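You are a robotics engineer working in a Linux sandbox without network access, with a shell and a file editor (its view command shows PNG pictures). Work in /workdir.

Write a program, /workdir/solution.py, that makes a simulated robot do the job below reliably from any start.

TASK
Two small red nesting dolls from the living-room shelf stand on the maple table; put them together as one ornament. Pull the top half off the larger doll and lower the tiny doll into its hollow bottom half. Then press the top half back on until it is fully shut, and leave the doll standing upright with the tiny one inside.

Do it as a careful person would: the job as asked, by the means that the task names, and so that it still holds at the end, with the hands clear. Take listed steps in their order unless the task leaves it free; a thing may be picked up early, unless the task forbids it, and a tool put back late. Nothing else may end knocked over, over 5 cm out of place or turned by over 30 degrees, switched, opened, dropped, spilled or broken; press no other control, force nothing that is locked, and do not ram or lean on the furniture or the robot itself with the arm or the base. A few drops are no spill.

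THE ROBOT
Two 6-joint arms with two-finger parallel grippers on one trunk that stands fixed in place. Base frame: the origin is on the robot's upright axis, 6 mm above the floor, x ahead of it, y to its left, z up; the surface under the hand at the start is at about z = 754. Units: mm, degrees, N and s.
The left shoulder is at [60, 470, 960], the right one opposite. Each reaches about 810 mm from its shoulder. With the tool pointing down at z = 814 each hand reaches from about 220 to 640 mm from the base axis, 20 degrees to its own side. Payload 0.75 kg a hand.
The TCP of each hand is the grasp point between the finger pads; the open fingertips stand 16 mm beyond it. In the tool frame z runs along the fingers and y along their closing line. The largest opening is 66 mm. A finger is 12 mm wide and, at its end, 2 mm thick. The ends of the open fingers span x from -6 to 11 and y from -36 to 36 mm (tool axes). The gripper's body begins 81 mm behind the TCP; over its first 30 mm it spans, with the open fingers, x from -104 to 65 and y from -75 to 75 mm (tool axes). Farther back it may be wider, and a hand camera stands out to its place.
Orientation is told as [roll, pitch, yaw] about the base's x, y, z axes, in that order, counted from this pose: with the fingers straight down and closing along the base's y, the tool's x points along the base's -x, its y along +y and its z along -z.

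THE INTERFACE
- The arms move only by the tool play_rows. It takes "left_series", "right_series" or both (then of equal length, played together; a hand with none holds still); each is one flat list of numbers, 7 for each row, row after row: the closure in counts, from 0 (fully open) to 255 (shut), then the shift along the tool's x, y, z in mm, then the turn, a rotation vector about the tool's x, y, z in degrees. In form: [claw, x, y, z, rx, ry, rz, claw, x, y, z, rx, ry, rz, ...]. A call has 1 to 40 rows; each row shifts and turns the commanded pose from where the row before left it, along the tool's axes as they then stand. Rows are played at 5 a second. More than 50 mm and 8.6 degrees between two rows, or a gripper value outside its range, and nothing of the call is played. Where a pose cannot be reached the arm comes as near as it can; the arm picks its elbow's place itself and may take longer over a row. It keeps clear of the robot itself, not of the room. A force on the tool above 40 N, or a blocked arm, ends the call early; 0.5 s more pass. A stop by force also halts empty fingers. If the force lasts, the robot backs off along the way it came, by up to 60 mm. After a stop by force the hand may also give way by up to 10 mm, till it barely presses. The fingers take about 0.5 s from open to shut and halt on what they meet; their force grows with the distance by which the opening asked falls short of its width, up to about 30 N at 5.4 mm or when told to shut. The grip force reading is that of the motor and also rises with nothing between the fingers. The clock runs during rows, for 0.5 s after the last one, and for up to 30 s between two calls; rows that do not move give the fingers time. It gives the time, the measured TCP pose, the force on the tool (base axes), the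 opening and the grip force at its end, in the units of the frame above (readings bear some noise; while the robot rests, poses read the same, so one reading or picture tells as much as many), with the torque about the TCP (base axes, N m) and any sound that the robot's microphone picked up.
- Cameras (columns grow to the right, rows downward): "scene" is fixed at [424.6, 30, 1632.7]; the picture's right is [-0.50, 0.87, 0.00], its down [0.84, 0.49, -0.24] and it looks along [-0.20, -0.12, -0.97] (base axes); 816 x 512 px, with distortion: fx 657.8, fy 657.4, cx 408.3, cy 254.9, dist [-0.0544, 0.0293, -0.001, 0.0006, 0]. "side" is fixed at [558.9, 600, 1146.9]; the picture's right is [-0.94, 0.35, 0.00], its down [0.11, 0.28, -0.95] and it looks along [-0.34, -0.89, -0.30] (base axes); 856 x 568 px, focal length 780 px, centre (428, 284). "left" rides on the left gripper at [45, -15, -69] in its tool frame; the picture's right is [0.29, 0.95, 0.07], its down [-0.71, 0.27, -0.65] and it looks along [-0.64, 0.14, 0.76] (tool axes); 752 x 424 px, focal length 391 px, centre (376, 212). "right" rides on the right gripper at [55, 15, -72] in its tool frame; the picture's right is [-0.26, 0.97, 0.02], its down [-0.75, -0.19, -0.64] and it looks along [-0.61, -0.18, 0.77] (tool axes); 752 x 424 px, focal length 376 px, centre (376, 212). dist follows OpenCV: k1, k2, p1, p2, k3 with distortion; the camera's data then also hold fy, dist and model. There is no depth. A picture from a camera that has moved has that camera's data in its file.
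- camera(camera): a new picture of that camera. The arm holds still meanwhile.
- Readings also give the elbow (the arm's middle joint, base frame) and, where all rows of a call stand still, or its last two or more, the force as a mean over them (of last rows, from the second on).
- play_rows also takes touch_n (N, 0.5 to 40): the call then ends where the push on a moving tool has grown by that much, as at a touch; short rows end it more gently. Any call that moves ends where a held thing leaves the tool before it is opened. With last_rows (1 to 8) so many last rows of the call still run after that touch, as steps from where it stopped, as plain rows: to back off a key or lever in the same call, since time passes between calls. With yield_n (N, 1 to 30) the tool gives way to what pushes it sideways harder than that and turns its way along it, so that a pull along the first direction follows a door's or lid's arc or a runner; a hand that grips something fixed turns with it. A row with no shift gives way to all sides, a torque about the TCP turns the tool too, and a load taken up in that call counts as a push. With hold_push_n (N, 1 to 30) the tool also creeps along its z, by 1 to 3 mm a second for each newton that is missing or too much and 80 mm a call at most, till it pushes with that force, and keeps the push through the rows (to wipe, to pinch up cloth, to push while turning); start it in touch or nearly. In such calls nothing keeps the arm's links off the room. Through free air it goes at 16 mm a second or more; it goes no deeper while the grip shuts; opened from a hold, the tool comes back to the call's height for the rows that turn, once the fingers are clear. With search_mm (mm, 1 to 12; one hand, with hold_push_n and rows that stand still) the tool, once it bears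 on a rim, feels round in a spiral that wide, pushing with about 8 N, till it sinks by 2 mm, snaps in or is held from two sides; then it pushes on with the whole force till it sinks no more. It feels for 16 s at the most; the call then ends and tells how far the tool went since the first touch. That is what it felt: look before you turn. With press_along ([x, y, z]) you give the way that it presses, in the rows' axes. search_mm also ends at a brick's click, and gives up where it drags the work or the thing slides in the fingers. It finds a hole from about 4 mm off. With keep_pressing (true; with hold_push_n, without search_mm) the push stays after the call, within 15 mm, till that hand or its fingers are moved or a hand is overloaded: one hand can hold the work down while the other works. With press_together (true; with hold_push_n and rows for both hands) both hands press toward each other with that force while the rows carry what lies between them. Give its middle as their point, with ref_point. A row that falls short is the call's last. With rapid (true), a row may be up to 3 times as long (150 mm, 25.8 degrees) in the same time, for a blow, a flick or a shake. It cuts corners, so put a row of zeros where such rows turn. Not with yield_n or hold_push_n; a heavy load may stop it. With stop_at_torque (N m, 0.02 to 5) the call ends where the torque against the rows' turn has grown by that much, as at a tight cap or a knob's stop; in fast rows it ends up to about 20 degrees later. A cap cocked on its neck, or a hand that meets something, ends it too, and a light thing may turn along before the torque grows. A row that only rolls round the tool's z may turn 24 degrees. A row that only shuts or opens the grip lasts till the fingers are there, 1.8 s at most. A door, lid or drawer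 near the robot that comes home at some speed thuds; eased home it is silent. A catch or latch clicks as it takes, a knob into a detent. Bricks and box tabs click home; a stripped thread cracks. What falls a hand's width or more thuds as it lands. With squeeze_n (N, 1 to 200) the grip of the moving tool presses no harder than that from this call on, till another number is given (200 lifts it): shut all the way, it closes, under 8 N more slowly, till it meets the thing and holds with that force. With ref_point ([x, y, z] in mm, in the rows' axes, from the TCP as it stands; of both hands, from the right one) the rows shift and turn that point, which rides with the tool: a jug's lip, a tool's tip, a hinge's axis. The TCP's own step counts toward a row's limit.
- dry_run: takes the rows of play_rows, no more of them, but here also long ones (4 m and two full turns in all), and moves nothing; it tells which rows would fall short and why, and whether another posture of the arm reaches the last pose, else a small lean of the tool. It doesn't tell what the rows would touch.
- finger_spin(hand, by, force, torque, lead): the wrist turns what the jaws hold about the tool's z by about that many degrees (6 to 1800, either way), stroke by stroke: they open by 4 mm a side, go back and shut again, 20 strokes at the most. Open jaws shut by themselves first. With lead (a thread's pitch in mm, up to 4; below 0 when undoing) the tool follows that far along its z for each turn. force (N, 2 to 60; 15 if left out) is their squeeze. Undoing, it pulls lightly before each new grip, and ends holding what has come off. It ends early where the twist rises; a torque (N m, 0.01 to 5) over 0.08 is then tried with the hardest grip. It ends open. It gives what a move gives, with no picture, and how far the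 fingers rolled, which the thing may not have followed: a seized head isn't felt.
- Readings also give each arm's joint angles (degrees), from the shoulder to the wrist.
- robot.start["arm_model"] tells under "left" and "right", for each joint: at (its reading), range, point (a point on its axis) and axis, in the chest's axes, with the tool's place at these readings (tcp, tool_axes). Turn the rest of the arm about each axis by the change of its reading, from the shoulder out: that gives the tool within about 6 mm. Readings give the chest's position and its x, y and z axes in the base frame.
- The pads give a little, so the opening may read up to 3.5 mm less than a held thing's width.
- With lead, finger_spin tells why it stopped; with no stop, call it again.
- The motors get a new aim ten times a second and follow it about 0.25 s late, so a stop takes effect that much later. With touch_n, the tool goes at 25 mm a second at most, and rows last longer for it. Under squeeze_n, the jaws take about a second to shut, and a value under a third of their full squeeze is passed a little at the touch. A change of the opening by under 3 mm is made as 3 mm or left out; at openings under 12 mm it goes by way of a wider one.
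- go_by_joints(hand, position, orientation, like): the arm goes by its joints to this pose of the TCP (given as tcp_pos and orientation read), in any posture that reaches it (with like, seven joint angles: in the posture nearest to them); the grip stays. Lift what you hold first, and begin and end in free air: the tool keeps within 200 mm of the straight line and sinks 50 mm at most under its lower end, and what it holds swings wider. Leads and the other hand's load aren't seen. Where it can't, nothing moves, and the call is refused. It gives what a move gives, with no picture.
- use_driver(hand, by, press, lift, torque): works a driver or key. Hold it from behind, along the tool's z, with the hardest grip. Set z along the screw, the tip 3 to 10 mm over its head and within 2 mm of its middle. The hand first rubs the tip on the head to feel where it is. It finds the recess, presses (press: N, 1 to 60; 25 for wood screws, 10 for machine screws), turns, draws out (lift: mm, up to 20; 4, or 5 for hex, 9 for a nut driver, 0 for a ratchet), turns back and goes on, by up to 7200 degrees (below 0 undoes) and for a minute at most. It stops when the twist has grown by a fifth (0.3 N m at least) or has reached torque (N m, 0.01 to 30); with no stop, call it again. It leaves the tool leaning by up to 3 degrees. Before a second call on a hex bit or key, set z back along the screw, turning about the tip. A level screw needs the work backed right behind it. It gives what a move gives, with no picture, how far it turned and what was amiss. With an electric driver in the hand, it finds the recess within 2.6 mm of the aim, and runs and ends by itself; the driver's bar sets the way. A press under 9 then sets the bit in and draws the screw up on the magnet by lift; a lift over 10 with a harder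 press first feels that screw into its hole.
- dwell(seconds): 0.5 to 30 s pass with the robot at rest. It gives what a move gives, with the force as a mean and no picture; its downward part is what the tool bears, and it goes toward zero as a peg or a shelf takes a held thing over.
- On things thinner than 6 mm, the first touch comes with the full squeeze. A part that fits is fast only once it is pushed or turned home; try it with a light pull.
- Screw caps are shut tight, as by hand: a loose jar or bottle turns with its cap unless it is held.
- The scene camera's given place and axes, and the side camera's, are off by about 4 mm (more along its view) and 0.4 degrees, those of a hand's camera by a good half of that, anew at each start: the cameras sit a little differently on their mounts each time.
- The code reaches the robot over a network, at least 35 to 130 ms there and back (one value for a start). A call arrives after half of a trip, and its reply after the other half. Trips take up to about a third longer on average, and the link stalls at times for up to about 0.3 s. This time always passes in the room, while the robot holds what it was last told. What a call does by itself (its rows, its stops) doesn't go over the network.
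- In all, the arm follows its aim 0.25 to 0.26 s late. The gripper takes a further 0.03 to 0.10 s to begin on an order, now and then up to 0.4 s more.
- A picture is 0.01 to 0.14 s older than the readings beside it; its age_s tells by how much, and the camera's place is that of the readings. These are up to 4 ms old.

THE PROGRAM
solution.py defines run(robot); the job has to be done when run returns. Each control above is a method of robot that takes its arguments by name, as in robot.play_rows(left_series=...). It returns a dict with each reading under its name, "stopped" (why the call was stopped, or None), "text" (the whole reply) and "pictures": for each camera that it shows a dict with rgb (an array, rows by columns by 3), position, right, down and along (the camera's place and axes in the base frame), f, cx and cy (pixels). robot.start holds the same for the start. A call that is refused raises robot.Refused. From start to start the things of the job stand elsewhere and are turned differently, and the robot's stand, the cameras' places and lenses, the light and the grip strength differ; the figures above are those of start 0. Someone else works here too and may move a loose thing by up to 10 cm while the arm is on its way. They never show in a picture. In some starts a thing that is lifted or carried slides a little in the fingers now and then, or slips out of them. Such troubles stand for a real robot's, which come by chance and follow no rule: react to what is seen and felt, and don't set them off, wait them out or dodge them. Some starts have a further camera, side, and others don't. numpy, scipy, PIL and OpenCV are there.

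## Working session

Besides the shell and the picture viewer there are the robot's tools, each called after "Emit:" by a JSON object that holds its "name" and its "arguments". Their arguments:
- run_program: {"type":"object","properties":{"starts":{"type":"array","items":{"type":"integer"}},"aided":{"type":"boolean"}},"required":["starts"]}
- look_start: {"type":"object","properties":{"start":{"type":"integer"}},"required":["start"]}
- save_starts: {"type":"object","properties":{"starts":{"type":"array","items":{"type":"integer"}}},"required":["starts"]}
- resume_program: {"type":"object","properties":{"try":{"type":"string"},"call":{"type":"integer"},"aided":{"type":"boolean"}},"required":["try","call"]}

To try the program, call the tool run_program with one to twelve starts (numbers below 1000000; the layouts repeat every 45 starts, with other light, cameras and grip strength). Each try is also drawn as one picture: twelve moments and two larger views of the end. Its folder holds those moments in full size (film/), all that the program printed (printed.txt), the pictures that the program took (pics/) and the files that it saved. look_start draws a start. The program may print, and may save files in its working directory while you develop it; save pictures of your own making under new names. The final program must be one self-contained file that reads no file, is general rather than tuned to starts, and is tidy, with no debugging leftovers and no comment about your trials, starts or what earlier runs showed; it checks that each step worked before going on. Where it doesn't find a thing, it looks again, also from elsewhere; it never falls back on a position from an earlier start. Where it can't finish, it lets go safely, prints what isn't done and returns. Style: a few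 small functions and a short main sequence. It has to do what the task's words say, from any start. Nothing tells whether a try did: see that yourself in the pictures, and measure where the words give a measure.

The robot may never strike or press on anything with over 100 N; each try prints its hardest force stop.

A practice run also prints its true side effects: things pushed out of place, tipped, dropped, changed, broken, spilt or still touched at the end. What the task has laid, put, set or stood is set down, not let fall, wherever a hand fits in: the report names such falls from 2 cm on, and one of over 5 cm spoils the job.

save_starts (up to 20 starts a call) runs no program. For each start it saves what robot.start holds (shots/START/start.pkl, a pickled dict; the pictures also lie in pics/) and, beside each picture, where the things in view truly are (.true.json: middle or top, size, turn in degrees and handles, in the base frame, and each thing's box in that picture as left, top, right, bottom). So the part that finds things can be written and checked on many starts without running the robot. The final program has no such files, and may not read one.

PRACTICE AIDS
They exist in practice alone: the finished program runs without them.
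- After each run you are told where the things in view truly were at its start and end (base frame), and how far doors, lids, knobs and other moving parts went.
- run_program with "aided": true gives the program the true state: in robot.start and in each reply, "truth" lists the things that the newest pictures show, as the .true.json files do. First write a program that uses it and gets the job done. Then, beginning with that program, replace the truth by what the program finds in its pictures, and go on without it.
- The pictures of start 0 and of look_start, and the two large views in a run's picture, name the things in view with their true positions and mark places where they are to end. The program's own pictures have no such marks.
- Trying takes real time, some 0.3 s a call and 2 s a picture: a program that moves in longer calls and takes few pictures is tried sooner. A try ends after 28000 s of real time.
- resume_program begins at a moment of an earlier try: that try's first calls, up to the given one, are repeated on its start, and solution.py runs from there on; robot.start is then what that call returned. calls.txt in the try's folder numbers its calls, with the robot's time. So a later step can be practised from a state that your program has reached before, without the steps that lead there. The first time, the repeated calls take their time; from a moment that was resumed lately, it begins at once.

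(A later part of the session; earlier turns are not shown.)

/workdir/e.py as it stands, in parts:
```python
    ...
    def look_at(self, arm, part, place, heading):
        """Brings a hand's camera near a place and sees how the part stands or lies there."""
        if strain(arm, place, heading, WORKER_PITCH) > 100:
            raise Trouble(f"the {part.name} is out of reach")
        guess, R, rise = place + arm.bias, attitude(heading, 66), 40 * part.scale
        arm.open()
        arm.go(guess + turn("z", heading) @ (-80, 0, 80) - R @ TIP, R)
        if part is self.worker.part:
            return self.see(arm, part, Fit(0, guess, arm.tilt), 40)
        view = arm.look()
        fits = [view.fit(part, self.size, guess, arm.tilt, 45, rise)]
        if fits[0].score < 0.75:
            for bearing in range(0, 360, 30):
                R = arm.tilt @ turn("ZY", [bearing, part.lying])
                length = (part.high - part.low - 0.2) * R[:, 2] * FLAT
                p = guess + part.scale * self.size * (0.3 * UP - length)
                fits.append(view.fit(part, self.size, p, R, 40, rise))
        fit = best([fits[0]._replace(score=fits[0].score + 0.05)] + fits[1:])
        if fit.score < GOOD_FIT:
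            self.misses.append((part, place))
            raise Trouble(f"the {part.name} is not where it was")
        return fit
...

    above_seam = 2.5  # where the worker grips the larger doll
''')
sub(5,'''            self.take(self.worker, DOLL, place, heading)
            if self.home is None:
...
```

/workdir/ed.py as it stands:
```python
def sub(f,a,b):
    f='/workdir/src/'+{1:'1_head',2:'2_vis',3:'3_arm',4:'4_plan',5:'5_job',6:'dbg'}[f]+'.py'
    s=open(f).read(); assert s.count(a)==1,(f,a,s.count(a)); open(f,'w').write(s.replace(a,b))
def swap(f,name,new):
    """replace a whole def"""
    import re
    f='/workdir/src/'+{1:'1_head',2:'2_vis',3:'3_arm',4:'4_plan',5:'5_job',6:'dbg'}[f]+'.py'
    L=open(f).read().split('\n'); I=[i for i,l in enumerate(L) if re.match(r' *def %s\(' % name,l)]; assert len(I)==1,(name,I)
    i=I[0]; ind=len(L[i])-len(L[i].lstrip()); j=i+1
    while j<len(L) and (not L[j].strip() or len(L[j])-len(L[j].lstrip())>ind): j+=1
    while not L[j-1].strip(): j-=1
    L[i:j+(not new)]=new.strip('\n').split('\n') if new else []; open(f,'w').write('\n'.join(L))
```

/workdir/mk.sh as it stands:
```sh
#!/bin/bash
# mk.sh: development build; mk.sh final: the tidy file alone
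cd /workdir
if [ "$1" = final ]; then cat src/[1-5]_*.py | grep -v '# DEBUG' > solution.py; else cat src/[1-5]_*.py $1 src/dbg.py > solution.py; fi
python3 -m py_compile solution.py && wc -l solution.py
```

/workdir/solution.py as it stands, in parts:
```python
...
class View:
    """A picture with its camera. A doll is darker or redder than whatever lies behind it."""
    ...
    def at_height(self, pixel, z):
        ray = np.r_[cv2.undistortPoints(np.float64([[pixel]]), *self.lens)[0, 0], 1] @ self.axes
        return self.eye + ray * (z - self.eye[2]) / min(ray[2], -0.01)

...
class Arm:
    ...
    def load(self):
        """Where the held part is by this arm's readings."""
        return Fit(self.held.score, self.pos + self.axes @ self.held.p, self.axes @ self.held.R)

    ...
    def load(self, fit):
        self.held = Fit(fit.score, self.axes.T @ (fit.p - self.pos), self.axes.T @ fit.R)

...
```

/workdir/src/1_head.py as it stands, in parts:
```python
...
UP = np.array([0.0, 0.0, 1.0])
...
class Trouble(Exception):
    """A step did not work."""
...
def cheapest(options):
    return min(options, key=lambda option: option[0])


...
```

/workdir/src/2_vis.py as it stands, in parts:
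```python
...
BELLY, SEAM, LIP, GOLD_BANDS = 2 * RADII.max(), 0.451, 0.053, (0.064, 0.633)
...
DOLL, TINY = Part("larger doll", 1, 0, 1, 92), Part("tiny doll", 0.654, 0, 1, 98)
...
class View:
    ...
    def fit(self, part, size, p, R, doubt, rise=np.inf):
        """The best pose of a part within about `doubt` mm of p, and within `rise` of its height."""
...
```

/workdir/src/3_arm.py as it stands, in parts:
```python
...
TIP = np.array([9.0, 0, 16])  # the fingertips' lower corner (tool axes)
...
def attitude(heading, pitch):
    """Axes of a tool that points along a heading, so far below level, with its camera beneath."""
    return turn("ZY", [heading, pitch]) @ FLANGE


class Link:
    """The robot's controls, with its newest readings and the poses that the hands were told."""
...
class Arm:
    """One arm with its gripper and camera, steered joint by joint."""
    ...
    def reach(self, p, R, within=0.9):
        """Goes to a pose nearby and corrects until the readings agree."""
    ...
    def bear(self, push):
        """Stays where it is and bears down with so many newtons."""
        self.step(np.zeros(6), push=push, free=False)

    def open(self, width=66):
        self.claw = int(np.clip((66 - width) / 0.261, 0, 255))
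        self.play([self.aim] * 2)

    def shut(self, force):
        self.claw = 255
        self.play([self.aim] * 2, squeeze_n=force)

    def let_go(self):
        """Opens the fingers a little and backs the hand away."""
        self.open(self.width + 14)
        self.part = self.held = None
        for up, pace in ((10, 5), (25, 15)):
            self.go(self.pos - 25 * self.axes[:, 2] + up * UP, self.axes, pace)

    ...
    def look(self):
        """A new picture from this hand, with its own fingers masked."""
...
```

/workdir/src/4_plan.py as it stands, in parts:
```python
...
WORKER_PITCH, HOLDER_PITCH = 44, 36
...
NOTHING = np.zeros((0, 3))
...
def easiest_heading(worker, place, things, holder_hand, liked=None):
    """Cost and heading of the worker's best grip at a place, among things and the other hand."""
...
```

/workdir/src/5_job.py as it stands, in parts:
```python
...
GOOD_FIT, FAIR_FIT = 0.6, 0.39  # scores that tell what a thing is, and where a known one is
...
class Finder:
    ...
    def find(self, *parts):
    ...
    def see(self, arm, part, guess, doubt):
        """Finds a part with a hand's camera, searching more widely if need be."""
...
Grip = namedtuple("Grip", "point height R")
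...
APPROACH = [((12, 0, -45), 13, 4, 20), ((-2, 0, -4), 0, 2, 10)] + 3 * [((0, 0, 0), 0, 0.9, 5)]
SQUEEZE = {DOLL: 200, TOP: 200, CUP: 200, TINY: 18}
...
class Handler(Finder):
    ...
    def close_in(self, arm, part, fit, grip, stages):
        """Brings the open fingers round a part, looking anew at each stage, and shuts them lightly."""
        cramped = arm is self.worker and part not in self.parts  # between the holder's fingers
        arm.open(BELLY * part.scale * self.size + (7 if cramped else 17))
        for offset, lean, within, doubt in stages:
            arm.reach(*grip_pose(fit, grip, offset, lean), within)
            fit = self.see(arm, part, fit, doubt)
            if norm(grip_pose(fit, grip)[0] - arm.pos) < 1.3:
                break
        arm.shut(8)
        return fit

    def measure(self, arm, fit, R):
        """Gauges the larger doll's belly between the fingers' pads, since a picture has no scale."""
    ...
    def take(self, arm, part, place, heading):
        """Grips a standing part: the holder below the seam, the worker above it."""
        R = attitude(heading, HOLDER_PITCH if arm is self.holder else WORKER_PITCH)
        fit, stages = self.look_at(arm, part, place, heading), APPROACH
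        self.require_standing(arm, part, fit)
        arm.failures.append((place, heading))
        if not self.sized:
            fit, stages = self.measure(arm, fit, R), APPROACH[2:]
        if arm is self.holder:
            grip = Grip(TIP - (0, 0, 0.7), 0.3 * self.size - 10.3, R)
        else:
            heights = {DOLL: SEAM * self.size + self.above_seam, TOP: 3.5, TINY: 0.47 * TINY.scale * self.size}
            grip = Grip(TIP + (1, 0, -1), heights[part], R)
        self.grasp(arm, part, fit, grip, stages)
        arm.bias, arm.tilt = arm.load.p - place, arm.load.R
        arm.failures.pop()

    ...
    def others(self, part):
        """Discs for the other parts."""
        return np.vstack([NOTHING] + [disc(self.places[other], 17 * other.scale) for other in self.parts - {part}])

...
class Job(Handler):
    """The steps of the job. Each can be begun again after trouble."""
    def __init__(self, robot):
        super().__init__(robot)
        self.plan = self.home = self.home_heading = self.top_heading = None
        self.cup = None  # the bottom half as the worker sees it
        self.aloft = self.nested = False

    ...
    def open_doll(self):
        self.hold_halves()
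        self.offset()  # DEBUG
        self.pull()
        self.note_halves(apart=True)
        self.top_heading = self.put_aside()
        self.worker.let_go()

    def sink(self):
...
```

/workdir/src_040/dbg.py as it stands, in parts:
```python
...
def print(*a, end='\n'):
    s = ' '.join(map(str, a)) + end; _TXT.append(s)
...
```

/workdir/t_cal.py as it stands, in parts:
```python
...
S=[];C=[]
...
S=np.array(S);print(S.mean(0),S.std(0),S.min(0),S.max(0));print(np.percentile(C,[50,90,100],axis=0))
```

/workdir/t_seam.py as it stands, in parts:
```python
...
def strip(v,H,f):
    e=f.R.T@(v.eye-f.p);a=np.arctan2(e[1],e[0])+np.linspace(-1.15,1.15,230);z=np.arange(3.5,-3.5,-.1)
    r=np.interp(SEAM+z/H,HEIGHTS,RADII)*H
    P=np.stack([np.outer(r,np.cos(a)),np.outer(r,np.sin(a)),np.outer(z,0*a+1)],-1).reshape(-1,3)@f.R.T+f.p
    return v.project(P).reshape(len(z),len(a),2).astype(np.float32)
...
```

```bash
cd /workdir && cat runs/048_start33/log.txt; ls runs/048_start33/pics; python3 -c "
from PIL import Image; import glob
fs=sorted(glob.glob('runs/048_start33/pics/*.png'))[-4:]
print(fs)
ims=[Image.open(f) for f in fs]
w,h=ims[0].size
m=Image.new('RGB',(2*w,2*h))
for i,im in enumerate(ims): m.paste(im,((i%2)*w,(i//2)*h))
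m.save('pics/m.png')"
```

```text
      . pic 0 sec[494, -86, 771]/1 sma[570, -616, 782]/0 top[494, -86, 799]/1
      . pic 1 sec[494, -86, 771]/1 sma[570, -616, 782]/0 top[494, -86, 799]/1
      . l 97.5 [488.0 -81.7 777.4] lead [ 0.0 -0.0  0.0 -0.0 -0.2 -0.1] w 40.9 F [-2  2  5]
      . pic 2 sec[494, -86, 771]/1 sma[570, -616, 782]/0 top[494, -86, 799]/1
      . pic 3 sec[494, -86, 771]/1 sma[570, -616, 782]/0 top[494, -86, 799]/1
  HEARD pop 99.0
      . l 99.0 [486.9 -81.8 775.9] lead [ 0.0 -0.2  0.1 -0.0 -0.4  0.1] w 33.0 F [-1  1  3]
w 33.0 31.9 [486.9 -81.8 775.9]
      . pic 4 sec[493, -88, 770]/6 sma[570, -616, 782]/0 top[495, -85, 801]/5
      . pic 5 sec[493, -88, 770]/6 sma[570, -616, 782]/0 top[495, -85, 801]/5
093_left.json
093_left.png
094_right.json
094_right.png
095_left.json
095_left.png
097_right.json
097_right.png
098_left.json
098_left.png
100_left.json
100_left.png
101_right.json
101_right.png
['runs/048_start33/pics/097_right.png', 'runs/048_start33/pics/098_left.png', 'runs/048_start33/pics/100_left.png', 'runs/048_start33/pics/101_right.png']
```

View /workdir/pics/m.png

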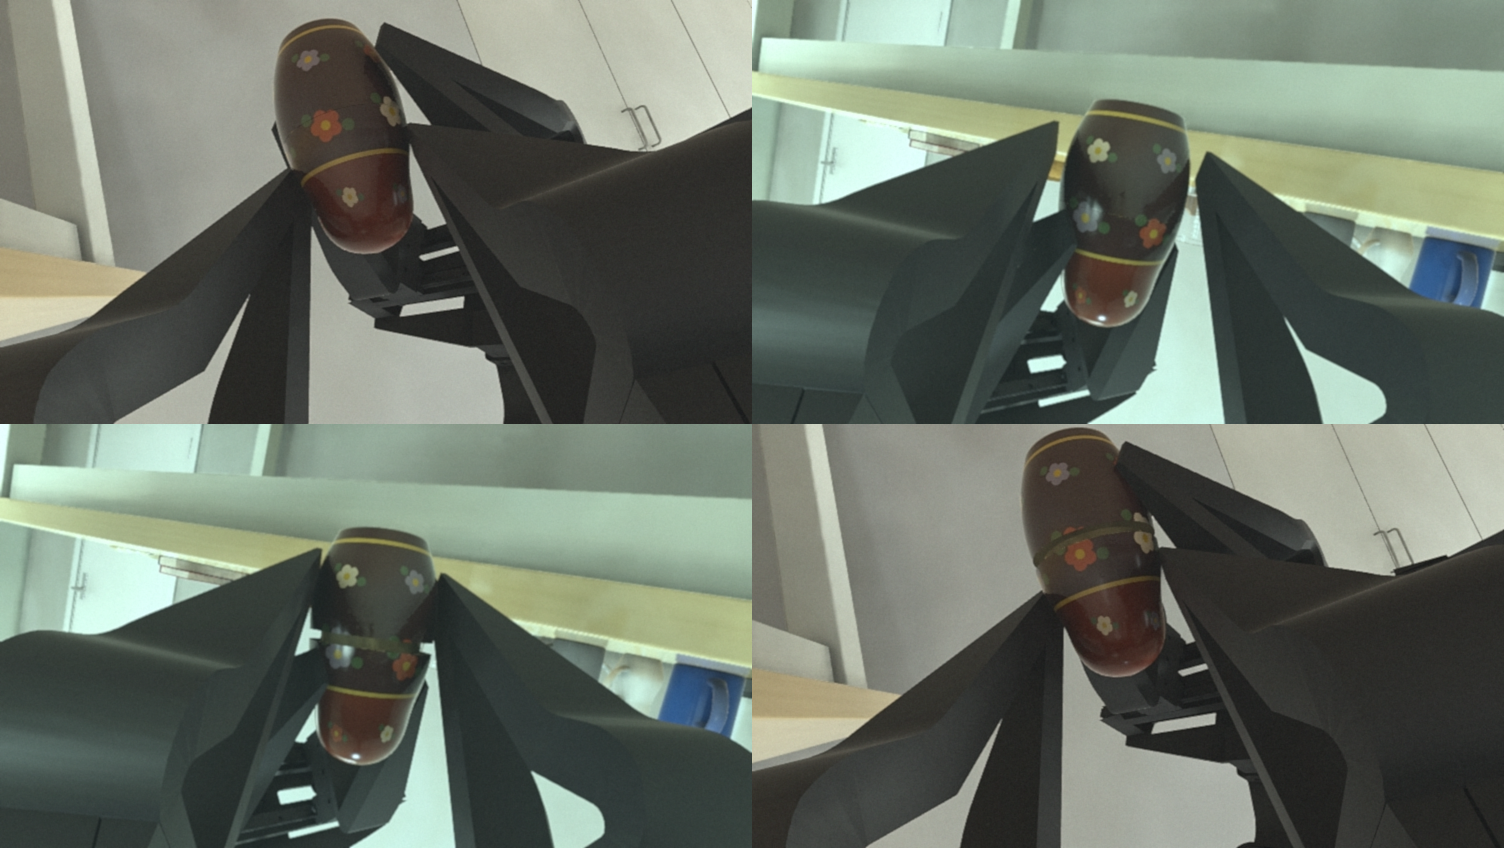

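```bash
cd /workdir && cat > x_grip.py <<'EOF'

def run(robot):
    Arm.calibrate = lambda s: np.zeros(3)
    link = Link(robot, lambda s: None)
    h, w = Arm(link, "left"), Arm(link, "right")
    w.claw = 255
    h.open(41)
    h.reach(h.pos - 2.5 * UP, h.axes, 0.5)
    w.look(); h.look()
    h.shut(200)
    print("w", h.width, w.width, h.pos)
    h.look(); w.look()
EOF
./mk.sh x_grip.py
```

```text
1295 solution.py
```

Emit:
{"name": "resume_program", "arguments": {"try": "047_start33", "call": 77, "aided": true}}

```text
start 33: the program ran to its end; ended at 109 s after 16 calls; force stops 0; side effects: nesting doll was pushed out of place; nesting doll is still touched; nesting doll/cap is still touched; picture: runs/049_start33/film.png
truly, at the start (base frame, mm): second smallest nesting doll middle [573.0, -672.0, 778.0], turned 48.0 degrees; smallest nesting doll middle [570.0, -616.0, 782.0], turned 149.0 degrees; poetry book middle [457.0, -1043.0, 796.0], turned 58.0 degrees; travel book middle [457.0, -1044.0, 775.0], turned 71.0 degrees
truly, at the end (base frame, mm): second smallest nesting doll middle [494.0, -86.0, 773.0], turned 115.0 degrees; smallest nesting doll middle [570.0, -616.0, 782.0], turned 149.0 degrees; top of the second smallest nesting doll middle [494.0, -86.0, 801.0], turned 112.0 degrees
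w 31.4 31.9 [487.9 -81.7 774.2]
```

```bash
cd /workdir && cat runs/049_start33/log.txt | sed 's/lead \[[^]]*\]//'
```

```text
      . l 97.3 [488.4 -81.7 777.4]  w 40.9 F [-3  2  5]
      . l 98.3 [487.7 -80.6 773.8]  w 40.9 F [ 6 -5 -2]
      . l 99.3 [489.3 -83.1 777.3]  w 40.9 F [-4  6  4]
      . l 100.3 [486.2 -79.9 770.7]  w 40.9 F [ 0 -2 -1]
      . l 101.3 [486.3 -78.6 765.3]  w 40.9 F [-15  13   9]
      . l 102.7 [488.0 -81.3 772.5]  w 40.9 F [-4  2 -7]
      . l 103.8 [489.1 -81.3 775.0]  w 40.9 F [-10   9   2]
      . l 104.8 [487.4 -81.9 773.9]  w 40.9 F [ 6 -6 -5]
      . l 105.8 [487.9 -81.5 774.1]  w 40.9 F [-6  5  0]
      . l 106.8 [487.9 -81.5 774.2]  w 40.9 F [-7  7  0]
      . l 107.8 [487.9 -81.5 774.2]  w 40.9 F [-8  7  0]
      . pic 0 sec[493, -86, 771]/1 sma[570, -616, 782]/0 top[494, -86, 799]/1
      . pic 1 sec[493, -86, 771]/1 sma[570, -616, 782]/0 top[494, -86, 799]/1
      . l 109.2 [487.9 -81.7 774.2]  w 31.4 F [-1  1  0]
w 31.4 31.9 [487.9 -81.7 774.2]
      . pic 2 sec[494, -86, 773]/0 sma[570, -616, 782]/0 top[494, -86, 801]/0
      . pic 3 sec[494, -86, 773]/0 sma[570, -616, 782]/0 top[494, -86, 801]/0
```

```bash
cd /workdir && grep -B4 'light larger' runs/047_start14/log.txt | grep -v 'pic\|fit' | sed 's/lead \[[^]]*\]//' ; cat > x_grip.py <<'EOF'

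def run(robot):
    Arm.calibrate = lambda s: np.zeros(3)
    link = Link(robot, lambda s: None)
    h, w = Arm(link, "left"), Arm(link, "right")
    w.claw = 255
    h.shut(200)
    print("w", h.width, w.width, h.pos)
    h.look(); w.look()
EOF
./mk.sh x_grip.py
```

```text
      . r 38.7 [407.9   3.6 797.6]  w 48.2 F [-4 -5  1]
      . r 41.4 [408.9   4.2 798.1]  w 29.2 F [-4 -6  0]
   light larger doll -1.0
--
  HEARD pop 65.8
      . l 65.8 [400.9   7.3 778.1]  w 30.0 F [-2  1  1]
   light larger doll -0.2
1292 solution.py
```

Emit:
{"name": "resume_program", "arguments": {"try": "047_start33", "call": 77, "aided": true}}

```text
start 33: the program ran to its end; ended at 98 s after 3 calls; force stops 0; side effects: nesting doll was pushed out of place; nesting doll is still touched; nesting doll/cap is still touched; picture: runs/050_start33/film.png
truly, at the start (base frame, mm): second smallest nesting doll middle [573.0, -672.0, 778.0], turned 48.0 degrees; smallest nesting doll middle [570.0, -616.0, 782.0], turned 149.0 degrees; poetry book middle [457.0, -1043.0, 796.0], turned 58.0 degrees; travel book middle [457.0, -1044.0, 775.0], turned 71.0 degrees
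truly, at the end (base frame, mm): second smallest nesting doll middle [493.0, -88.0, 770.0], turned 111.0 degrees; smallest nesting doll middle [570.0, -616.0, 782.0], turned 149.0 degrees; top of the second smallest nesting doll middle [495.0, -85.0, 801.0], turned 111.0 degrees
pop 97.3; w 33.0 31.9 [487.0 -81.6 776.1]
```

```bash
cd /workdir && cat runs/050_start33/log.txt | sed 's/lead \[[^]]*\]//'
```

```text
  HEARD pop 97.3
      . l 97.3 [487.0 -81.6 776.1]  w 33.0 F [-6  3  4]
w 33.0 31.9 [487.0 -81.6 776.1]
      . pic 0 sec[493, -88, 770]/8 sma[570, -616, 782]/0 top[495, -85, 801]/7
      . pic 1 sec[493, -88, 770]/8 sma[570, -616, 782]/0 top[495, -85, 801]/7
```

```bash
cd /workdir && grep -H '  head' runs/04[5-7]*/log.txt | sed 's/runs.//; s/.log.txt://' | tr '\n' ';'
python3 - <<'EOF'
from ed import *
sub(3,'''    def let_go(self):
        """Opens the fingers a little and backs the hand away."""
        self.open(self.width + 14)''','''    def let_go(self, by=14):
        """Opens the fingers a little and backs the hand away."""
        self.open(self.width + by)''')
sub(5,'''                self.worker.let_go()
                self.places[TINY]''','''                self.worker.let_go(6)  # any wider, its fingers would meet the holder's
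                self.places[TINY]''')
sub(5,'''        if fit.score < GOOD_FIT:
            raise Trouble(f"the {arm.part.name} has slid''','''        if fit.score < 0.48:
            raise Trouble(f"the {arm.part.name} has slid''')
sub(5,'''    above_seam = 2.5  # where the worker grips the larger doll
''','''    above_seam = 2.5  # where the worker grips the larger doll
    aloft = False  # whether the hands meet where there is no table under the cup
''')
sub(5,'''        self.aloft = self.nested = False''','''        self.nested = False''')
sub(5,'''        arm.shut(8)
''','''        arm.shut(SQUEEZE[part] if self.aloft and arm is self.holder else 8)  # aloft, a slow grip may drop the cup
''')
sub(5,'''0.3 * self.size - 10.3, R)''','''0.3 * self.size - 10.3 - self.aloft, R)''')
EOF
./mk.sh
```

```text
047_start14   head 0.15;047_start18   head 0.22;047_start20   head 0.27;047_start22   head 0.07;047_start23   head 0.18;047_start26   head 0.16;047_start8   head 0.20;1284 solution.py
```

Emit:
{"name": "run_program", "arguments": {"starts": [33,21,78,66], "aided": true}}

```text
start 33: the program ran to its end; ended at 287 s after 220 calls; force stops 0; side effects: none; picture: runs/051_start33/film.png
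truly, at the start (base frame, mm): second smallest nesting doll middle [573.0, -672.0, 778.0], turned 48.0 degrees; smallest nesting doll middle [570.0, -616.0, 782.0], turned 149.0 degrees; poetry book middle [457.0, -1043.0, 796.0], turned 58.0 degrees; travel book middle [457.0, -1044.0, 775.0], turned 71.0 degrees
truly, at the end (base frame, mm): second smallest nesting doll middle [580.0, -684.0, 778.0], turned 47.0 degrees; smallest nesting doll middle [580.0, -683.0, 787.0], turned 87.0 degrees
pop 96.4; snap 231.5; Done: the doll stands shut, with the tiny one inside.

start 21: the program ran to its end; ended at 736 s after 494 calls; force stops 0; side effects: nesting doll tipped; nesting doll on the floor; nesting doll on the floor; nesting doll was pushed out of place; nesting doll was dropped, not set down; picture: runs/051_start21/film.png
truly, at the start (base frame, mm): second smallest nesting doll middle [524.0, -723.0, 777.0], turned 52.0 degrees; smallest nesting doll middle [461.0, -798.0, 781.0], turned 155.0 degrees; top of the second smallest nesting doll middle [524.0, -723.0, 805.0], turned 52.0 degrees
truly, at the end (base frame, mm): second smallest nesting doll middle [357.0, -39.0, 18.0], turned -5.0 degrees; smallest nesting doll middle [446.0, -190.0, 11.0], turned 77.0 degrees
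ouble: the larger doll is not where it was; Trouble: the larger doll is not where it was; Trouble: the larger doll is not where it was; Trouble: the larger doll is not where it was; Trouble: the larger doll is not where it was; Trouble: the larger doll is not where it was; Trouble: the larger doll is not where it was; Trouble: the larger doll is not where it was; Not done: the doll was not seen standing in its place.

start 78: the program ran to its end; ended at 666 s after 457 calls; force stops 0; side effects: nesting doll/cap on the floor; nesting doll was pushed out of place; nesting doll is still touched; picture: runs/051_start78/film.png
truly, at the start (base frame, mm): second smallest nesting doll middle [573.0, -672.0, 778.0], turned 48.0 degrees; smallest nesting doll middle [570.0, -616.0, 782.0], turned 149.0 degrees; top of the second smallest nesting doll middle [573.0, -672.0, 806.0], turned 48.0 degrees
truly, at the end (base frame, mm): second smallest nesting doll middle [477.0, -86.0, 762.0], turned 120.0 degrees; smallest nesting doll middle [477.0, -88.0, 770.0], turned 161.0 degrees
r; Trouble: the top half has slid in the right hand; Trouble: neither hand sees the top half at the bottom half; Trouble: neither hand sees the top half at the bottom half; Trouble: neither hand sees the top half at the bottom half; Trouble: stopped in row 18 (right hand): the held thing left the tool; Trouble: the top half is not where it was; Trouble: the top half is not where it was; Not done: the top is not shut.

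start 66: the program ran to its end; ended at 454 s after 371 calls; force stops 0; side effects: nesting doll/cap on the floor; nesting doll was pushed out of place; nesting doll is still touched; picture: runs/051_start66/film.png
truly, at the start (base frame, mm): second smallest nesting doll middle [524.0, -723.0, 777.0], turned 52.0 degrees; smallest nesting doll middle [461.0, -798.0, 781.0], turned 155.0 degrees
truly, at the end (base frame, mm): second smallest nesting doll middle [516.0, -67.0, 781.0], turned 130.0 degrees; smallest nesting doll middle [518.0, -63.0, 790.0], turned -165.0 degrees
ed in row 28 (right hand): the held thing left the tool; thud, thud 287.6; Trouble: the top half is nowhere to be seen; Trouble: the top half is nowhere to be seen; Trouble: the top half is nowhere to be seen; Trouble: the top half is nowhere to be seen; Trouble: the top half is nowhere to be seen; Trouble: the top half is nowhere to be seen; Trouble: the top half is nowhere to be seen; Not done: the top is not shut.
```

```bash
cd /workdir && ./L 51.21 | grep -v '^ H \[' | head -60; echo; ./L 51.66 | grep -v '^ H \[' | head -60
```

```text
 > find tiny doll larger doll
 survey [465 -801 18] [529 -729 27] tin [464 -801] lar [528 -728]
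 plan 13.7 right [500.0 -80.0 760.0] 75 -75
 > take right larger doll [528.6 -728.6 760.0] -5
 caliper right 33.1 H 59.1
 caliper right 33.8 H 60.3
 light larger doll -0.7
 took H 60.3 w 32.4 bias [-7.5 9.2 -1.8]
 > set_down [500.0 -80.0 760.0] 75
 > carry [492.5 -70.8 758.2] 75 58
 > take left larger doll [500.0 -80.0 760.0] -75
 HEARD pop 88.3
 light larger doll -1.4
 took H 60.3 w 32.4 bias [-14.9 -2.9 -3.8]
 > pull
 survey [465 -801 18] tin [464 -801]
 > set_down [558.6 -676.6 760.0] 65
 > carry [552.2 -669.8 758.1] 65 48
 > find tiny doll
 survey [561 -673 25] [462 -806 12] tin [462 -805] top [560 -672]
 > take right tiny doll [462.3 -805.6 760.0] 55
 light tiny doll -21.8
Trouble: the right hand has no good hold of the tiny doll
 > recover
 > find tiny doll
 survey [561 -673 26] [481 -862 18] tin [480 -862] top [560 -672]
 > take right tiny doll [480.9 -862.3 760.0] 35
 light tiny doll -2.4
 took H 60.3 w 19.3 bias [-5.3 3.4 -3.2]
 > bring 18
 > carry [509.4 -119.0 759.0] 75 47.2
 > hover 8 1.5
 sink room 15.0 short 1.3
 head 0.28
 > find top half
 survey [561 -673 26] top [560 -672]
 > take right top half [560.7 -672.8 760.0] 65
 light top half -1.6
 took H 60.3 w 31.9 bias [-3.8 2.4 -3.2]
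 > bring 24
 > carry [509.4 -121.1 759.6] 75 47.2
 > hover 21 2.5
 > hover 5.7 0.8
 > press
 > hover 5.7 0.8
 > press
 crack 0.09
 crack 0.10
 HEARD thud 359.4
 > set_down [528.6 -728.6 760.0] -5
 > carry [524.8 -726.1 756.8] -5 58
Trouble: the larger doll has slid in the right hand
 > recover
 > find larger doll
 survey [547 -731 26] lar [546 -731]
Trouble: the larger doll is not where it was
 > recover
 > find larger doll
 survey [547 -731 26] lar [546 -731]
Trouble: the larger doll is not where it was

 > find tiny doll larger doll
 survey [516 -731 29] [455 -803 19] tin [455 -803] lar [515 -731]
 plan 13.6 right [500.0 -80.0 760.0] 75 -75
 > take right larger doll [515.6 -731.0 760.0] -5
 caliper right 32.9 H 58.7
 caliper right 33.8 H 60.3
 caliper right 33.8 H 60.3
 light larger doll -0.9
 took H 60.3 w 32.0 bias [4.7 11.8 -1.4]
 > set_down [500.0 -80.0 760.0] 75
 > carry [504.7 -68.2 758.6] 75 58
 > take left larger doll [500.0 -80.0 760.0] -75
 light larger doll -1.1
 took H 60.3 w 32.7 bias [-0.4 2.0 0.6]
 > pull
 HEARD pop 96.4
 survey [455 -803 20] [500 -56 23] tin [455 -803]
 > set_down [545.6 -679.0 760.0] 70
 > carry [554.0 -667.7 764.0] 70 48
 > find tiny doll
 survey [556 -672 27] top [555 -671]
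 survey [555 -672 26] [455 -803 19] tin [455 -803] top [555 -671]
 > take right tiny doll [455.4 -803.5 760.0] 55
 light tiny doll -0.6
 took H 60.3 w 20.7 bias [2.6 6.2 -3.4]
 > bring 18
 > carry [522.5 -114.3 763.6] 75 47.2
 > hover 8 1.5
Trouble: stopped in row 8 (right hand): the held thing left the tool; the commanded pose is now the measured one
 > recover
 head 0.17
 > find top half
 survey [556 -672 26] top [555 -671]
 > take right top half [555.6 -671.7 760.0] 70
 light top half -1.6
 took H 60.3 w 31.7 bias [2.0 3.9 -3.6]
 > bring 24
 > carry [523.0 -114.8 763.0] 75 47.2
 > hover 21 2.5
 > hover 5.7 0.8
Trouble: the top half has slid in the right hand
 > recover
 survey
 > set_down [515.6 -731.0 760.0] 65
 > carry [517.6 -727.1 756.4] 65 48
Trouble: stopped in row 28 (right hand): the held thing left the tool; the commanded pose is now the measured one
 > recover
 HEARD thud,thud 287.6
 > find top half
 survey
 survey
 survey
 survey
 survey
 survey
 survey
Trouble: the top half is nowhere to be seen
 > recover
 > find top half
 survey
```

```bash
cd /workdir && ./L 51.78 | head -75
```

```text
 > find tiny doll larger doll
 survey [587 -669 28] [581 -610 18] tin [580 -609] lar [586 -669]
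 plan 13.1 right [500.0 -80.0 760.0] 75 -75
 > take right larger doll [586.8 -669.2 760.0] 15
 caliper right 33.0 H 58.9
 caliper right 33.7 H 60.1
 light larger doll -1.4
 took H 60.1 w 32.0 bias [-22.8 -6.2 -0.8]
 > set_down [500.0 -80.0 760.0] 75
 > carry [477.2 -86.2 759.2] 75 58
 > take left larger doll [500.0 -80.0 760.0] -75
 HEARD pop 84.1
 light larger doll -0.4
 took H 60.1 w 33.3 bias [-25.1 -10.1 -1.4]
 H [1.6 -2.8 0.7] [1 2] 0.71 0.45 W [-0.6 -0.6 2.8] [-1 0] 0.75 0.51 = [0.2 1.1 1.3] sec[479,-88,776]/2 sma[570,-616,782]/0 top[480,-87,806]/2
 > pull
 H [3.6 -7.1 12.5] [-3 2] 0.71 0.34 W [2.0 -0.8 13.4] [-2 1] 0.86 0.73 = [2.6 0.4 12.9] sec[479,-88,775]/2 sma[570,-616,782]/0 top[481,-88,817]/2
 survey [581 -610 18] tin [580 -609]
 > set_down [638.7 -699.2 760.0] 35
 > carry [615.8 -707.9 757.1] 35 48
 > find tiny doll
 survey [581 -610 18] [633 -693 27] top [633 -692] tin [580 -609]
 > take right tiny doll [580.7 -609.5 760.0] 65
 light tiny doll -1.7
 took H 60.1 w 19.5 bias [-14.7 -11.0 -2.4]
 > bring 18
 > carry [490.1 -136.0 757.9] 75 47.1
Trouble: stopped in row 7 (right hand): the held thing left the tool; the commanded pose is now the measured one
 > recover
 > find tiny doll
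 survey [587 -613 18] [633 -693 27] top [633 -693] tin [587 -612]
 > take right tiny doll [587.4 -612.6 760.0] 55
 light tiny doll -1.7
 took H 60.1 w 19.5 bias [-15.0 -11.7 -2.3]
 > bring 18
 > carry [490.1 -136.0 757.9] 75 47.1
 H [7.7 -61.0 12.5] [-4 0] 0.80 0.38 W [4.9 -55.0 13.3] [0 -1] 0.90 0.78 = [5.4 -53.9 12.8] sec[479,-88,775]/2 sma[488,-139,820]/2
 > hover 8 1.5
 H [2.3 -7.4 14.8] [0 3] 0.75 0.42 W [0.2 -2.8 18.2] [1 2] 0.78 0.65 = [0.6 -1.5 15.5] sec[479,-88,775]/2 sma[481,-88,823]/5
 H [3.1 -7.5 7.8] [-2 -2] 0.63 0.39 W [0.6 1.9 9.3] [2 -1] 0.76 0.91 = [0.1 1.1 8.1] sec[479,-88,775]/2 sma[480,-87,816]/1
 sink room 12.1 short -1.8
 head 0.26
 > find top half
 survey [633 -693 27] top [633 -693]
 > take right top half [633.1 -693.4 760.0] 35
 light top half -1.4
 took H 60.1 w 31.7 bias [-12.7 -14.2 -0.4]
 > bring 24
 > carry [490.9 -133.7 757.0] 75 47.1
Trouble: stopped in row 10 (right hand): the held thing left the tool; the commanded pose is now the measured one
 > recover
 > find top half
 survey [631 -544 22] top [631 -543]
 > take right top half [631.0 -543.7 760.0] 35
 > stand_up top half
 lying 1.2 right 0 126 azimuth 88.76816057674837
 light top half -1.4
 > set_down [601.2 -597.3 760.0] 15
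 > carry [588.5 -611.6 759.6] 15 48
Trouble: the top half had fallen over
 > recover
 > find top half
 survey [611 -601 27] top [611 -600]
 > take right top half [611.2 -600.6 760.0] 35
 light top half -1.7
 took H 60.1 w 31.7 bias [-13.9 -13.7 -1.3]
 > bring 24
 > carry [490.9 -133.7 757.0] 75 47.1
 H [14.9 -58.3 11.6] [-1 -1] 0.58 0.41 W [9.5 -52.5 12.7] [0 -1] 0.89 0.76 = [11.5 -49.1 11.0] sec[478,-88,775]/2 sma[479,-88,784]/2 top[491,-138,816]/1
 > hover 21 2.5
 H [2.5 -9.8 21.3] [1 1] 0.78 0.36 W [-0.0 -3.5 24.2] [1 -1] 0.88 0.68 = [0.6 -2.1 23.6] sec[478,-88,775]/2 sma[479,-88,784]/2 top[479,-91,827]/2
 H [2.3 -7.3 19.1] [0 0] 0.77 0.41 W [-0.2 -1.5 21.8] [1 -1] 0.86 0.71 = [0.2 -1.1 19.5] sec[478,-88,775]/2 sma[479,-88,784]/2 top[479,-89,825]/2
 > hover 5.7 0.8
 H [1.7 -7.0 19.3] [0 0] 0.77 0.39 W [-0.1 -1.5 21.8] [1 -1] 0.87 0.72 = [0.2 -0.7 21.4] sec[478,-88,775]/2 sma[479,-88,784]/2 top[479,-89,825]/2
 H [0.3 -0.6 5.6] [0 0] 0.70 0.86 W [2.8 5.2 2.1] [-1 0] 0.77 0.57 = [0.1 -0.3 5.0] sec[477,-88,775]/3 sma[479,-87,784]/3 top[478,-89,808]/2
```

```bash
cd /workdir && ./L 51.78 | sed -n 76,125p | cut -c1-170; echo; ./L 51.66 | grep -A12 'bring 24' | head -16;  ./L 51.21 | grep -A22 'hover 5.7' | head -24
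```

```text
 > press
 H [0.7 -2.2 0.1] [1 0] 0.67 0.65 W [-2.2 -3.7 3.4] [-2 0] 0.78 0.48 = [-0.2 0.1 0.8] sec[477,-89,775]/2 sma[478,-87,784]/2 top[478,-89,804]/2
 H [0.4 -1.9 0.0] [1 0] 0.72 0.66 W [0.6 0.2 0.0] [-2 3] 0.78 0.47 = [0.1 -0.5 0.2] sec[476,-89,775]/2 sma[478,-87,783]/2 top[478,-90,804]/2
 H [1.2 -2.6 -0.1] [2 0] 0.65 0.65 W [-1.4 -2.8 1.9] [-2 2] 0.76 0.45 = [0.0 -0.1 0.1] sec[475,-90,772]/2 sma[476,-88,781]/2 top[476,-90,801]/2
 crack 0.12
Trouble: the top half has slid in the right hand
 > recover
 survey
 > set_down [586.8 -669.2 760.0] 60
 > carry [572.9 -682.9 758.7] 60 48
 > find top half
 survey [591 -662 27] top [591 -661]
 > take right top half [591.1 -661.7 760.0] 35
 light top half -1.7
 took H 60.1 w 31.7 bias [-13.9 -14.5 -1.3]
 > bring 24
 > carry [485.4 -139.4 755.0] 75 47.1
 H [-0.7 -73.3 17.9] [-5 2] 0.36 0.33 W [-2.2 -70.5 11.8] [-4 3] 0.91 0.67 = [0.2 -65.7 9.7] sec[475,-88,761]/19 sma[476,-90,770]/19 top[484,-142,812]/5
 > hover 21 2.5
Trouble: neither hand sees the top half at the bottom half
 > recover
 survey
 > set_down [586.8 -669.2 760.0] 60
 > carry [572.9 -683.7 758.7] 60 48
 > find top half
 survey [588 -671 27] top [587 -671]
 > take right top half [587.5 -671.3 760.0] 35
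 light top half -1.4
 took H 60.1 w 31.7 bias [-14.0 -14.7 -1.6]
 > bring 24
 > carry [493.5 -125.7 754.8] 75 47.1
 H [16.7 -56.3 21.7] [0 2] 0.27 0.32 W [8.8 -63.6 18.1] [-1 -1] 0.98 0.44 = [10.2 -60.8 17.0] sec[475,-88,761]/19 sma[476,-90,770]/19 top[494,-130,815]/1
 > hover 21 2.5
Trouble: neither hand sees the top half at the bottom half
 > recover
 survey
 > set_down [586.8 -669.2 760.0] 60
 > carry [572.8 -683.9 758.4] 60 48
 > find top half
 survey [587 -667 27] top [586 -667]
 > take right top half [586.6 -667.5 760.0] 35
 light top half -1.0
 took H 60.1 w 32.0 bias [-14.1 -14.6 -1.4]
 > bring 24
 > carry [493.8 -117.3 751.0] 75 47.1
 H [8.2 -58.4 13.9] [-2 -1] 0.33 0.30 W [3.7 -55.4 12.3] [-1 -1] 0.90 0.55 = [4.3 -54.3 11.9] sec[477,-86,762]/19 sma[478,-88,770]/19 top[492,-121,810]/1
 > hover 21 2.5
Trouble: neither hand sees the top half at the bottom half
 > recover
 survey

 > bring 24
 > carry [523.0 -114.8 763.0] 75 47.2
 H [-3.7 -49.3 24.9] [-3 1] 0.49 0.91 W [6.9 -55.8 19.9] [0 0] 0.96 0.56 = [2.1 -66.7 25.6] sec[516,-68,783]/12 sma[518,-64,793]/28 top[526,-116,831]/5
 > hover 21 2.5
 H [3.2 8.5 13.6] [6 -1] 0.27 0.72 W [4.6 8.5 16.9] [10 0] 0.64 0.45 = [1.9 0.8 19.4] sec[520,-64,783]/12 sma[522,-60,793]/28 top[527,-55,829]/9
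 > hover 5.7 0.8
 H [2.7 8.8 19.1] [12 -2] 0.32 0.80 W [4.5 8.4 17.5] [12 -1] 0.86 0.45 = [2.4 2.8 19.1] sec[520,-64,783]/12 sma[522,-60,793]/28 top[527,-55,829]/9
 H [0.5 6.8 3.9] [-1 -1] 0.31 0.77 W [0.6 6.4 5.4] [4 2] 0.48 0.45 = [-0.2 4.2 6.4] sec[520,-63,780]/12 sma[522,-59,790]/28 top[522,-58,815]/18
Trouble: the top half has slid in the right hand
 > recover
 survey
 > set_down [515.6 -731.0 760.0] 65
 > carry [517.6 -727.1 756.4] 65 48
 > hover 5.7 0.8
 H [-2.6 -9.6 24.0] [0 -1] 0.29 0.89 W [-1.7 -4.6 21.0] [7 -2] 0.80 0.58 = [-0.8 -2.3 20.6] sec[498,-78,780]/14 sma[501,-74,788]/14 top[501,-78,830]/4
 H [-0.4 -4.2 8.9] [2 -2] 0.33 0.91 W [0.2 -1.0 7.4] [3 -1] 0.89 0.52 = [0.2 -1.0 7.4] sec[498,-78,780]/14 sma[501,-74,788]/14 top[501,-77,815]/3
 H [-0.6 -1.7 3.4] [1 -1] 0.39 0.89 W [1.3 0.3 4.3] [2 1] 0.80 0.57 = [0.1 -1.8 4.1] sec[498,-78,780]/14 sma[501,-74,788]/14 top[502,-76,813]/4
 H [6.3 2.2 8.6] [-1 0] 0.34 0.83 W [0.8 1.9 5.9] [1 1] 0.90 0.54 = [0.2 0.4 6.3] sec[498,-78,780]/14 sma[501,-74,788]/14 top[501,-74,815]/5
 > press
 H [2.4 -3.3 5.9] [-1 -2] 0.45 0.83 W [2.0 1.8 4.4] [-1 0] 0.87 0.50 = [1.1 -0.7 5.6] sec[498,-78,780]/14 sma[501,-74,788]/14 top[503,-73,812]/8
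 H [2.3 -3.4 6.0] [-3 -2] 0.45 0.83 W [2.0 1.7 4.1] [-2 1] 0.88 0.50 = [1.0 -1.2 5.5] sec[498,-78,780]/13 sma[501,-74,788]/13 top[503,-73,812]/9
 H [2.5 -4.9 4.6] [-4 -1] 0.44 0.81 W [1.8 1.5 3.7] [-5 2] 0.90 0.55 = [0.8 -1.4 4.7] sec[497,-78,779]/13 sma[500,-74,787]/13 top[502,-73,810]/12
 > hover 5.7 0.8
 H [1.9 -3.9 5.9] [-4 -1] 0.47 0.82 W [1.3 1.7 4.5] [-5 2] 0.78 0.57 = [0.4 -1.0 5.7] sec[498,-78,780]/13 sma[501,-73,787]/13 top[502,-71,812]/12
 H [7.6 2.6 6.9] [1 0] 0.38 0.86 W [3.1 5.4 2.9] [3 0] 0.93 0.53 = [1.2 0.7 3.5] sec[498,-77,780]/13 sma[501,-73,787]/13 top[503,-74,813]/5
 H [5.1 3.4 8.9] [1 1] 0.40 0.84 W [2.3 6.1 4.3] [3 1] 0.91 0.53 = [2.8 5.9 6.6] sec[498,-77,780]/13 sma[501,-73,787]/13 top[502,-74,815]/6
 H [0.9 -3.8 3.9] [-2 -1] 0.29 0.87 W [-0.8 -0.7 3.9] [2 -1] 0.83 0.51 = [-0.6 0.0 3.9] sec[498,-78,780]/13 sma[500,-76,789]/5 top[498,-80,815]/4
 > press
 H [-2.4 -8.1 3.3] [0 0] 0.36 0.84 W [-2.3 -4.0 2.7] [1 -1] 0.82 0.57 = [-1.0 -0.7 2.1] sec[498,-78,780]/13 sma[500,-76,789]/5 top[498,-79,811]/5
 H [-2.3 -7.6 3.3] [0 0] 0.36 0.85 W [-2.0 -3.6 2.7] [1 0] 0.82 0.57 = [-1.3 -1.8 2.4] sec[497,-78,779]/13 sma[500,-76,789]/6 top[497,-79,811]/5
 H [-2.8 -6.5 3.5] [2 -4] 0.35 0.86 W [-2.3 -3.9 2.8] [1 0] 0.84 0.55 = [-1.9 -2.7 2.6] sec[496,-78,779]/13 sma[499,-77,788]/6 top[496,-80,810]/4
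 H [-0.6 -10.8 4.2] [1 -2] 0.35 0.89 W [-1.7 -3.9 0.8] [3 -2] 0.69 0.59 = [-2.1 -4.6 0.7] sec[492,-79,772]/13 sma[494,-78,782]/4 top[492,-82,803]/3
 crack 0.09
 crack 0.10
 HEARD thud 359.4
 > set_down [528.6 -728.6 760.0] -5
 > carry [524.8 -726.1 756.8] -5 58
```

```bash
cd /workdir && grep -l "gripped the seam" runs/0[4-5]*/log.txt; for f in runs/04[5-7]*/log.txt; do awk -v f=$f '/ > take| > pull/{s=$0; n++} /light/{s="full"} /HEARD pop/{print f, n, substr(s,1,14); exit}' $f; done | sed 's/runs.//; s/.log.txt//' | tr '\n' ';'
```

```text
045_start12  ;046_start13 4 full;046_start14 4 full;046_start15 2 full;046_start16 2 full;046_start17 2  > take left l;046_start18 2 full;046_start19 1  > take right ;046_start20 1 full;046_start22 6  > take left l;046_start23 2  > take left l;046_start24 2  > take left l;046_start25 2  > take left l;047_start14 2  > take left l;047_start18 3  > pull;047_start20 2 full;047_start22 2  > take left l;047_start23 2 full;047_start26 3  > pull;047_start33 2  > take left l;047_start8 2 full;
```

```bash
cd /workdir && cat > x_pop.py <<'EOF'

def run(robot):
    job = Job(robot)
    job.find(DOLL, TINY)
    place = job.places[DOLL]
    _, heading, arm = cheapest((*easiest_heading(a, place, job.others(DOLL), NOTHING), a) for a in job.arms)
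    job.worker, job.holder = arm, job.arms[arm is job.arms[0]]
    fit = job.look_at(arm, DOLL, place, heading)
    R = attitude(heading, WORKER_PITCH)
    fit = job.measure(arm, fit, R)
    H = job.size
    out = ["H%.0f" % H]
    grips = [("m", Grip((4, 0, 10), 0.33 * H, R))]
    grips += [("h%d" % d, Grip(TIP - (0, 0, 0.7), 0.3 * H - 10.3 + d, attitude(heading, HOLDER_PITCH))) for d in (0, 2, 4)]
    grips += [("w%d" % d, Grip(TIP + (1, 0, -1), SEAM * H + d, R)) for d in (-4, -2, 0, 1)]
    for name, grip in grips:
        fit = job.close_in(arm, DOLL, fit, grip, APPROACH[2:])
        light = not job.joined
        arm.shut(200)
        out.append(name + ("L" if light else "F" if not job.joined else "-"))
        arm.open(BELLY * H + 17)
        fit = job.see(arm, DOLL, fit, 10)
        if not job.joined:
            fit = job.close_in(arm, DOLL, fit, Grip(TIP + (1, 0, -1), SEAM * H + 4.5, R), APPROACH[2:])
            arm.shut(200)
            for f in range(5, 31, 5):
                arm.bear(f)
                if job.joined: break
            out[-1] += str(f) if job.joined else "X"
            arm.bear(0)
            arm.open(BELLY * H + 17)
            fit = job.see(arm, DOLL, fit, 10)
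            job.joined = True
    print(" ".join(out).strip().replace(" ", ","))
EOF
./mk.sh x_pop.py
```

```text
1318 solution.py
```

Emit:
{"name": "run_program", "arguments": {"starts": [33,21,13], "aided": true}}

```text
start 33: the program ran to its end; ended at 118 s after 111 calls; force stops 0; side effects: the hand isn't clear of nesting doll; picture: runs/052_start33/film.png
truly, at the start (base frame, mm): second smallest nesting doll middle [573.0, -672.0, 778.0], turned 48.0 degrees; smallest nesting doll middle [570.0, -616.0, 782.0], turned 149.0 degrees; poetry book middle [457.0, -1043.0, 796.0], turned 58.0 degrees; travel book middle [457.0, -1044.0, 775.0], turned 71.0 degrees
truly, at the end (base frame, mm): second smallest nesting doll middle [573.0, -672.0, 778.0], turned 50.0 degrees; smallest nesting doll middle [570.0, -616.0, 782.0], turned 149.0 degrees; top of the second smallest nesting doll middle [574.0, -672.0, 806.0], turned 49.0 degrees; tea timer middle [856.0, -686.0, 825.0], turned 44.0 degrees; tumbler middle [827.0, -521.0, 809.0], turned 1.0 degrees; poetry book middle [457.0, -1043.0, 796.0], turned 58.0 degrees; travel book middle [457.0, -1044.0, 775.0], turned 71.0 degrees; teaspoon middle [951.0, -538.0, 770.0], turned 63.0 degrees; wooden tray middle [897.0, -965.0, 794.0], turned 51.0 degrees
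pop 116.8; snap 118.0; H60,m-,h0-,h2-,h4-,w-4-,w-2-,w0-,w1F

start 21: the program ran to its end; ended at 136 s after 121 calls; force stops 0; side effects: the hand isn't clear of nesting doll; picture: runs/052_start21/film.png
truly, at the start (base frame, mm): second smallest nesting doll middle [524.0, -723.0, 777.0], turned 52.0 degrees; smallest nesting doll middle [461.0, -798.0, 781.0], turned 155.0 degrees; top of the second smallest nesting doll middle [524.0, -723.0, 805.0], turned 52.0 degrees
truly, at the end (base frame, mm): second smallest nesting doll middle [526.0, -723.0, 777.0], turned 54.0 degrees; smallest nesting doll middle [461.0, -798.0, 781.0], turned 155.0 degrees; top of the second smallest nesting doll middle [526.0, -723.0, 805.0], turned 54.0 degrees; poetry book middle [429.0, -1021.0, 795.0], turned 82.0 degrees; travel book middle [429.0, -1021.0, 774.0], turned 94.0 degrees; tea timer middle [834.0, -787.0, 824.0], turned 41.0 degrees; tumbler middle [870.0, -537.0, 808.0], turned 91.0 degrees; wooden tray middle [797.0, -1065.0, 793.0], turned 41.0 degrees
H60,m-,h0-,h2-,h4-,w-4-,w-2-,w0-,w1-

start 13: the program ran to its end; ended at 118 s after 115 calls; force stops 0; side effects: the hand isn't clear of nesting doll/cap; picture: runs/052_start13/film.png
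truly, at the start (base frame, mm): second smallest nesting doll middle [444.0, 98.0, 782.0], turned 77.0 degrees; smallest nesting doll middle [539.0, 112.0, 786.0], turned 110.0 degrees; tumbler middle [541.0, 404.0, 813.0], turned 102.0 degrees; top of the second smallest nesting doll middle [444.0, 98.0, 809.0], turned 77.0 degrees; poetry book middle [583.0, -210.0, 800.0], turned 117.0 degrees; travel book middle [583.0, -210.0, 779.0], turned 130.0 degrees; tea timer middle [726.0, 354.0, 829.0], turned 94.0 degrees; mug middle [617.0, 617.0, 814.0], turned -134.0 degrees
truly, at the end (base frame, mm): second smallest nesting doll middle [448.0, 89.0, 782.0], turned 80.0 degrees; smallest nesting doll middle [539.0, 112.0, 786.0], turned 110.0 degrees; top of the second smallest nesting doll middle [448.0, 89.0, 809.0], turned 81.0 degrees; tumbler middle [541.0, 404.0, 813.0], turned 102.0 degrees; poetry book middle [583.0, -210.0, 800.0], turned 117.0 degrees; travel book middle [583.0, -210.0, 779.0], turned 130.0 degrees; tea timer middle [726.0, 354.0, 829.0], turned 94.0 degrees; wooden tray middle [885.0, 97.0, 798.0], turned 92.0 degrees
pop 39.1; snap 40.2; pop 68.4; snap 70.5; pop 78.8; snap 79.8; pop 96.1; snap 108.0; H58,mF,h0-,h2-,h4L,w-4F,w-2-,w0F10,w1-
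```

```bash
cd /workdir && ./mk.sh >/dev/null && python3 - <<'EOF'
import pickle, numpy as np
import solution as S
for s,px in ((33,[(529,90),(432,510)]),(21,[(784,85),(230,511)])):
    st=pickle.load(open(f'shots/{s}/start.pkl','rb'))
    v=S.View(st['pictures']['scene'])
    a,b=[v.at_height(p,762)[:2] for p in px]
    d=(b-a)/np.linalg.norm(b-a); sh=np.array([60,470]); foot=a+d*((sh-a)@d)
    print(s,a.round(),b.round(),foot.round(),np.linalg.norm(foot-sh), st['left_tcp_pos'], st['right_tcp_pos'])
from PIL import Image
ims=[Image.open(f'shots/{s}/pics/000_{c}.png').resize((752,424)) for s,c in ((33,'left'),(21,'left'),(33,'side'),(21,'right'))]
w,h=ims[0].size
m=Image.new('RGB',(2*w,2*h))
for i,im in enumerate(ims): m.paste(im,((i%2)*w,(i//2)*h))
m.resize((1100,620)).save('pics/m.png')
EOF
```

```text
33 [   18.0 -1018.0] [ 516.0 -382.0] [756.0 -75.0] 884.0111293779679 [286.9, -33.4, 975.1] [173.9, -810.4, 1029.5]
21 [ -149.0 -1023.0] [ 679.0 -311.0] [ 709.0 -285.0] 995.3909652244514 [289.1, -21.9, 974.2] [378.2, -428.0, 1038.7]
```

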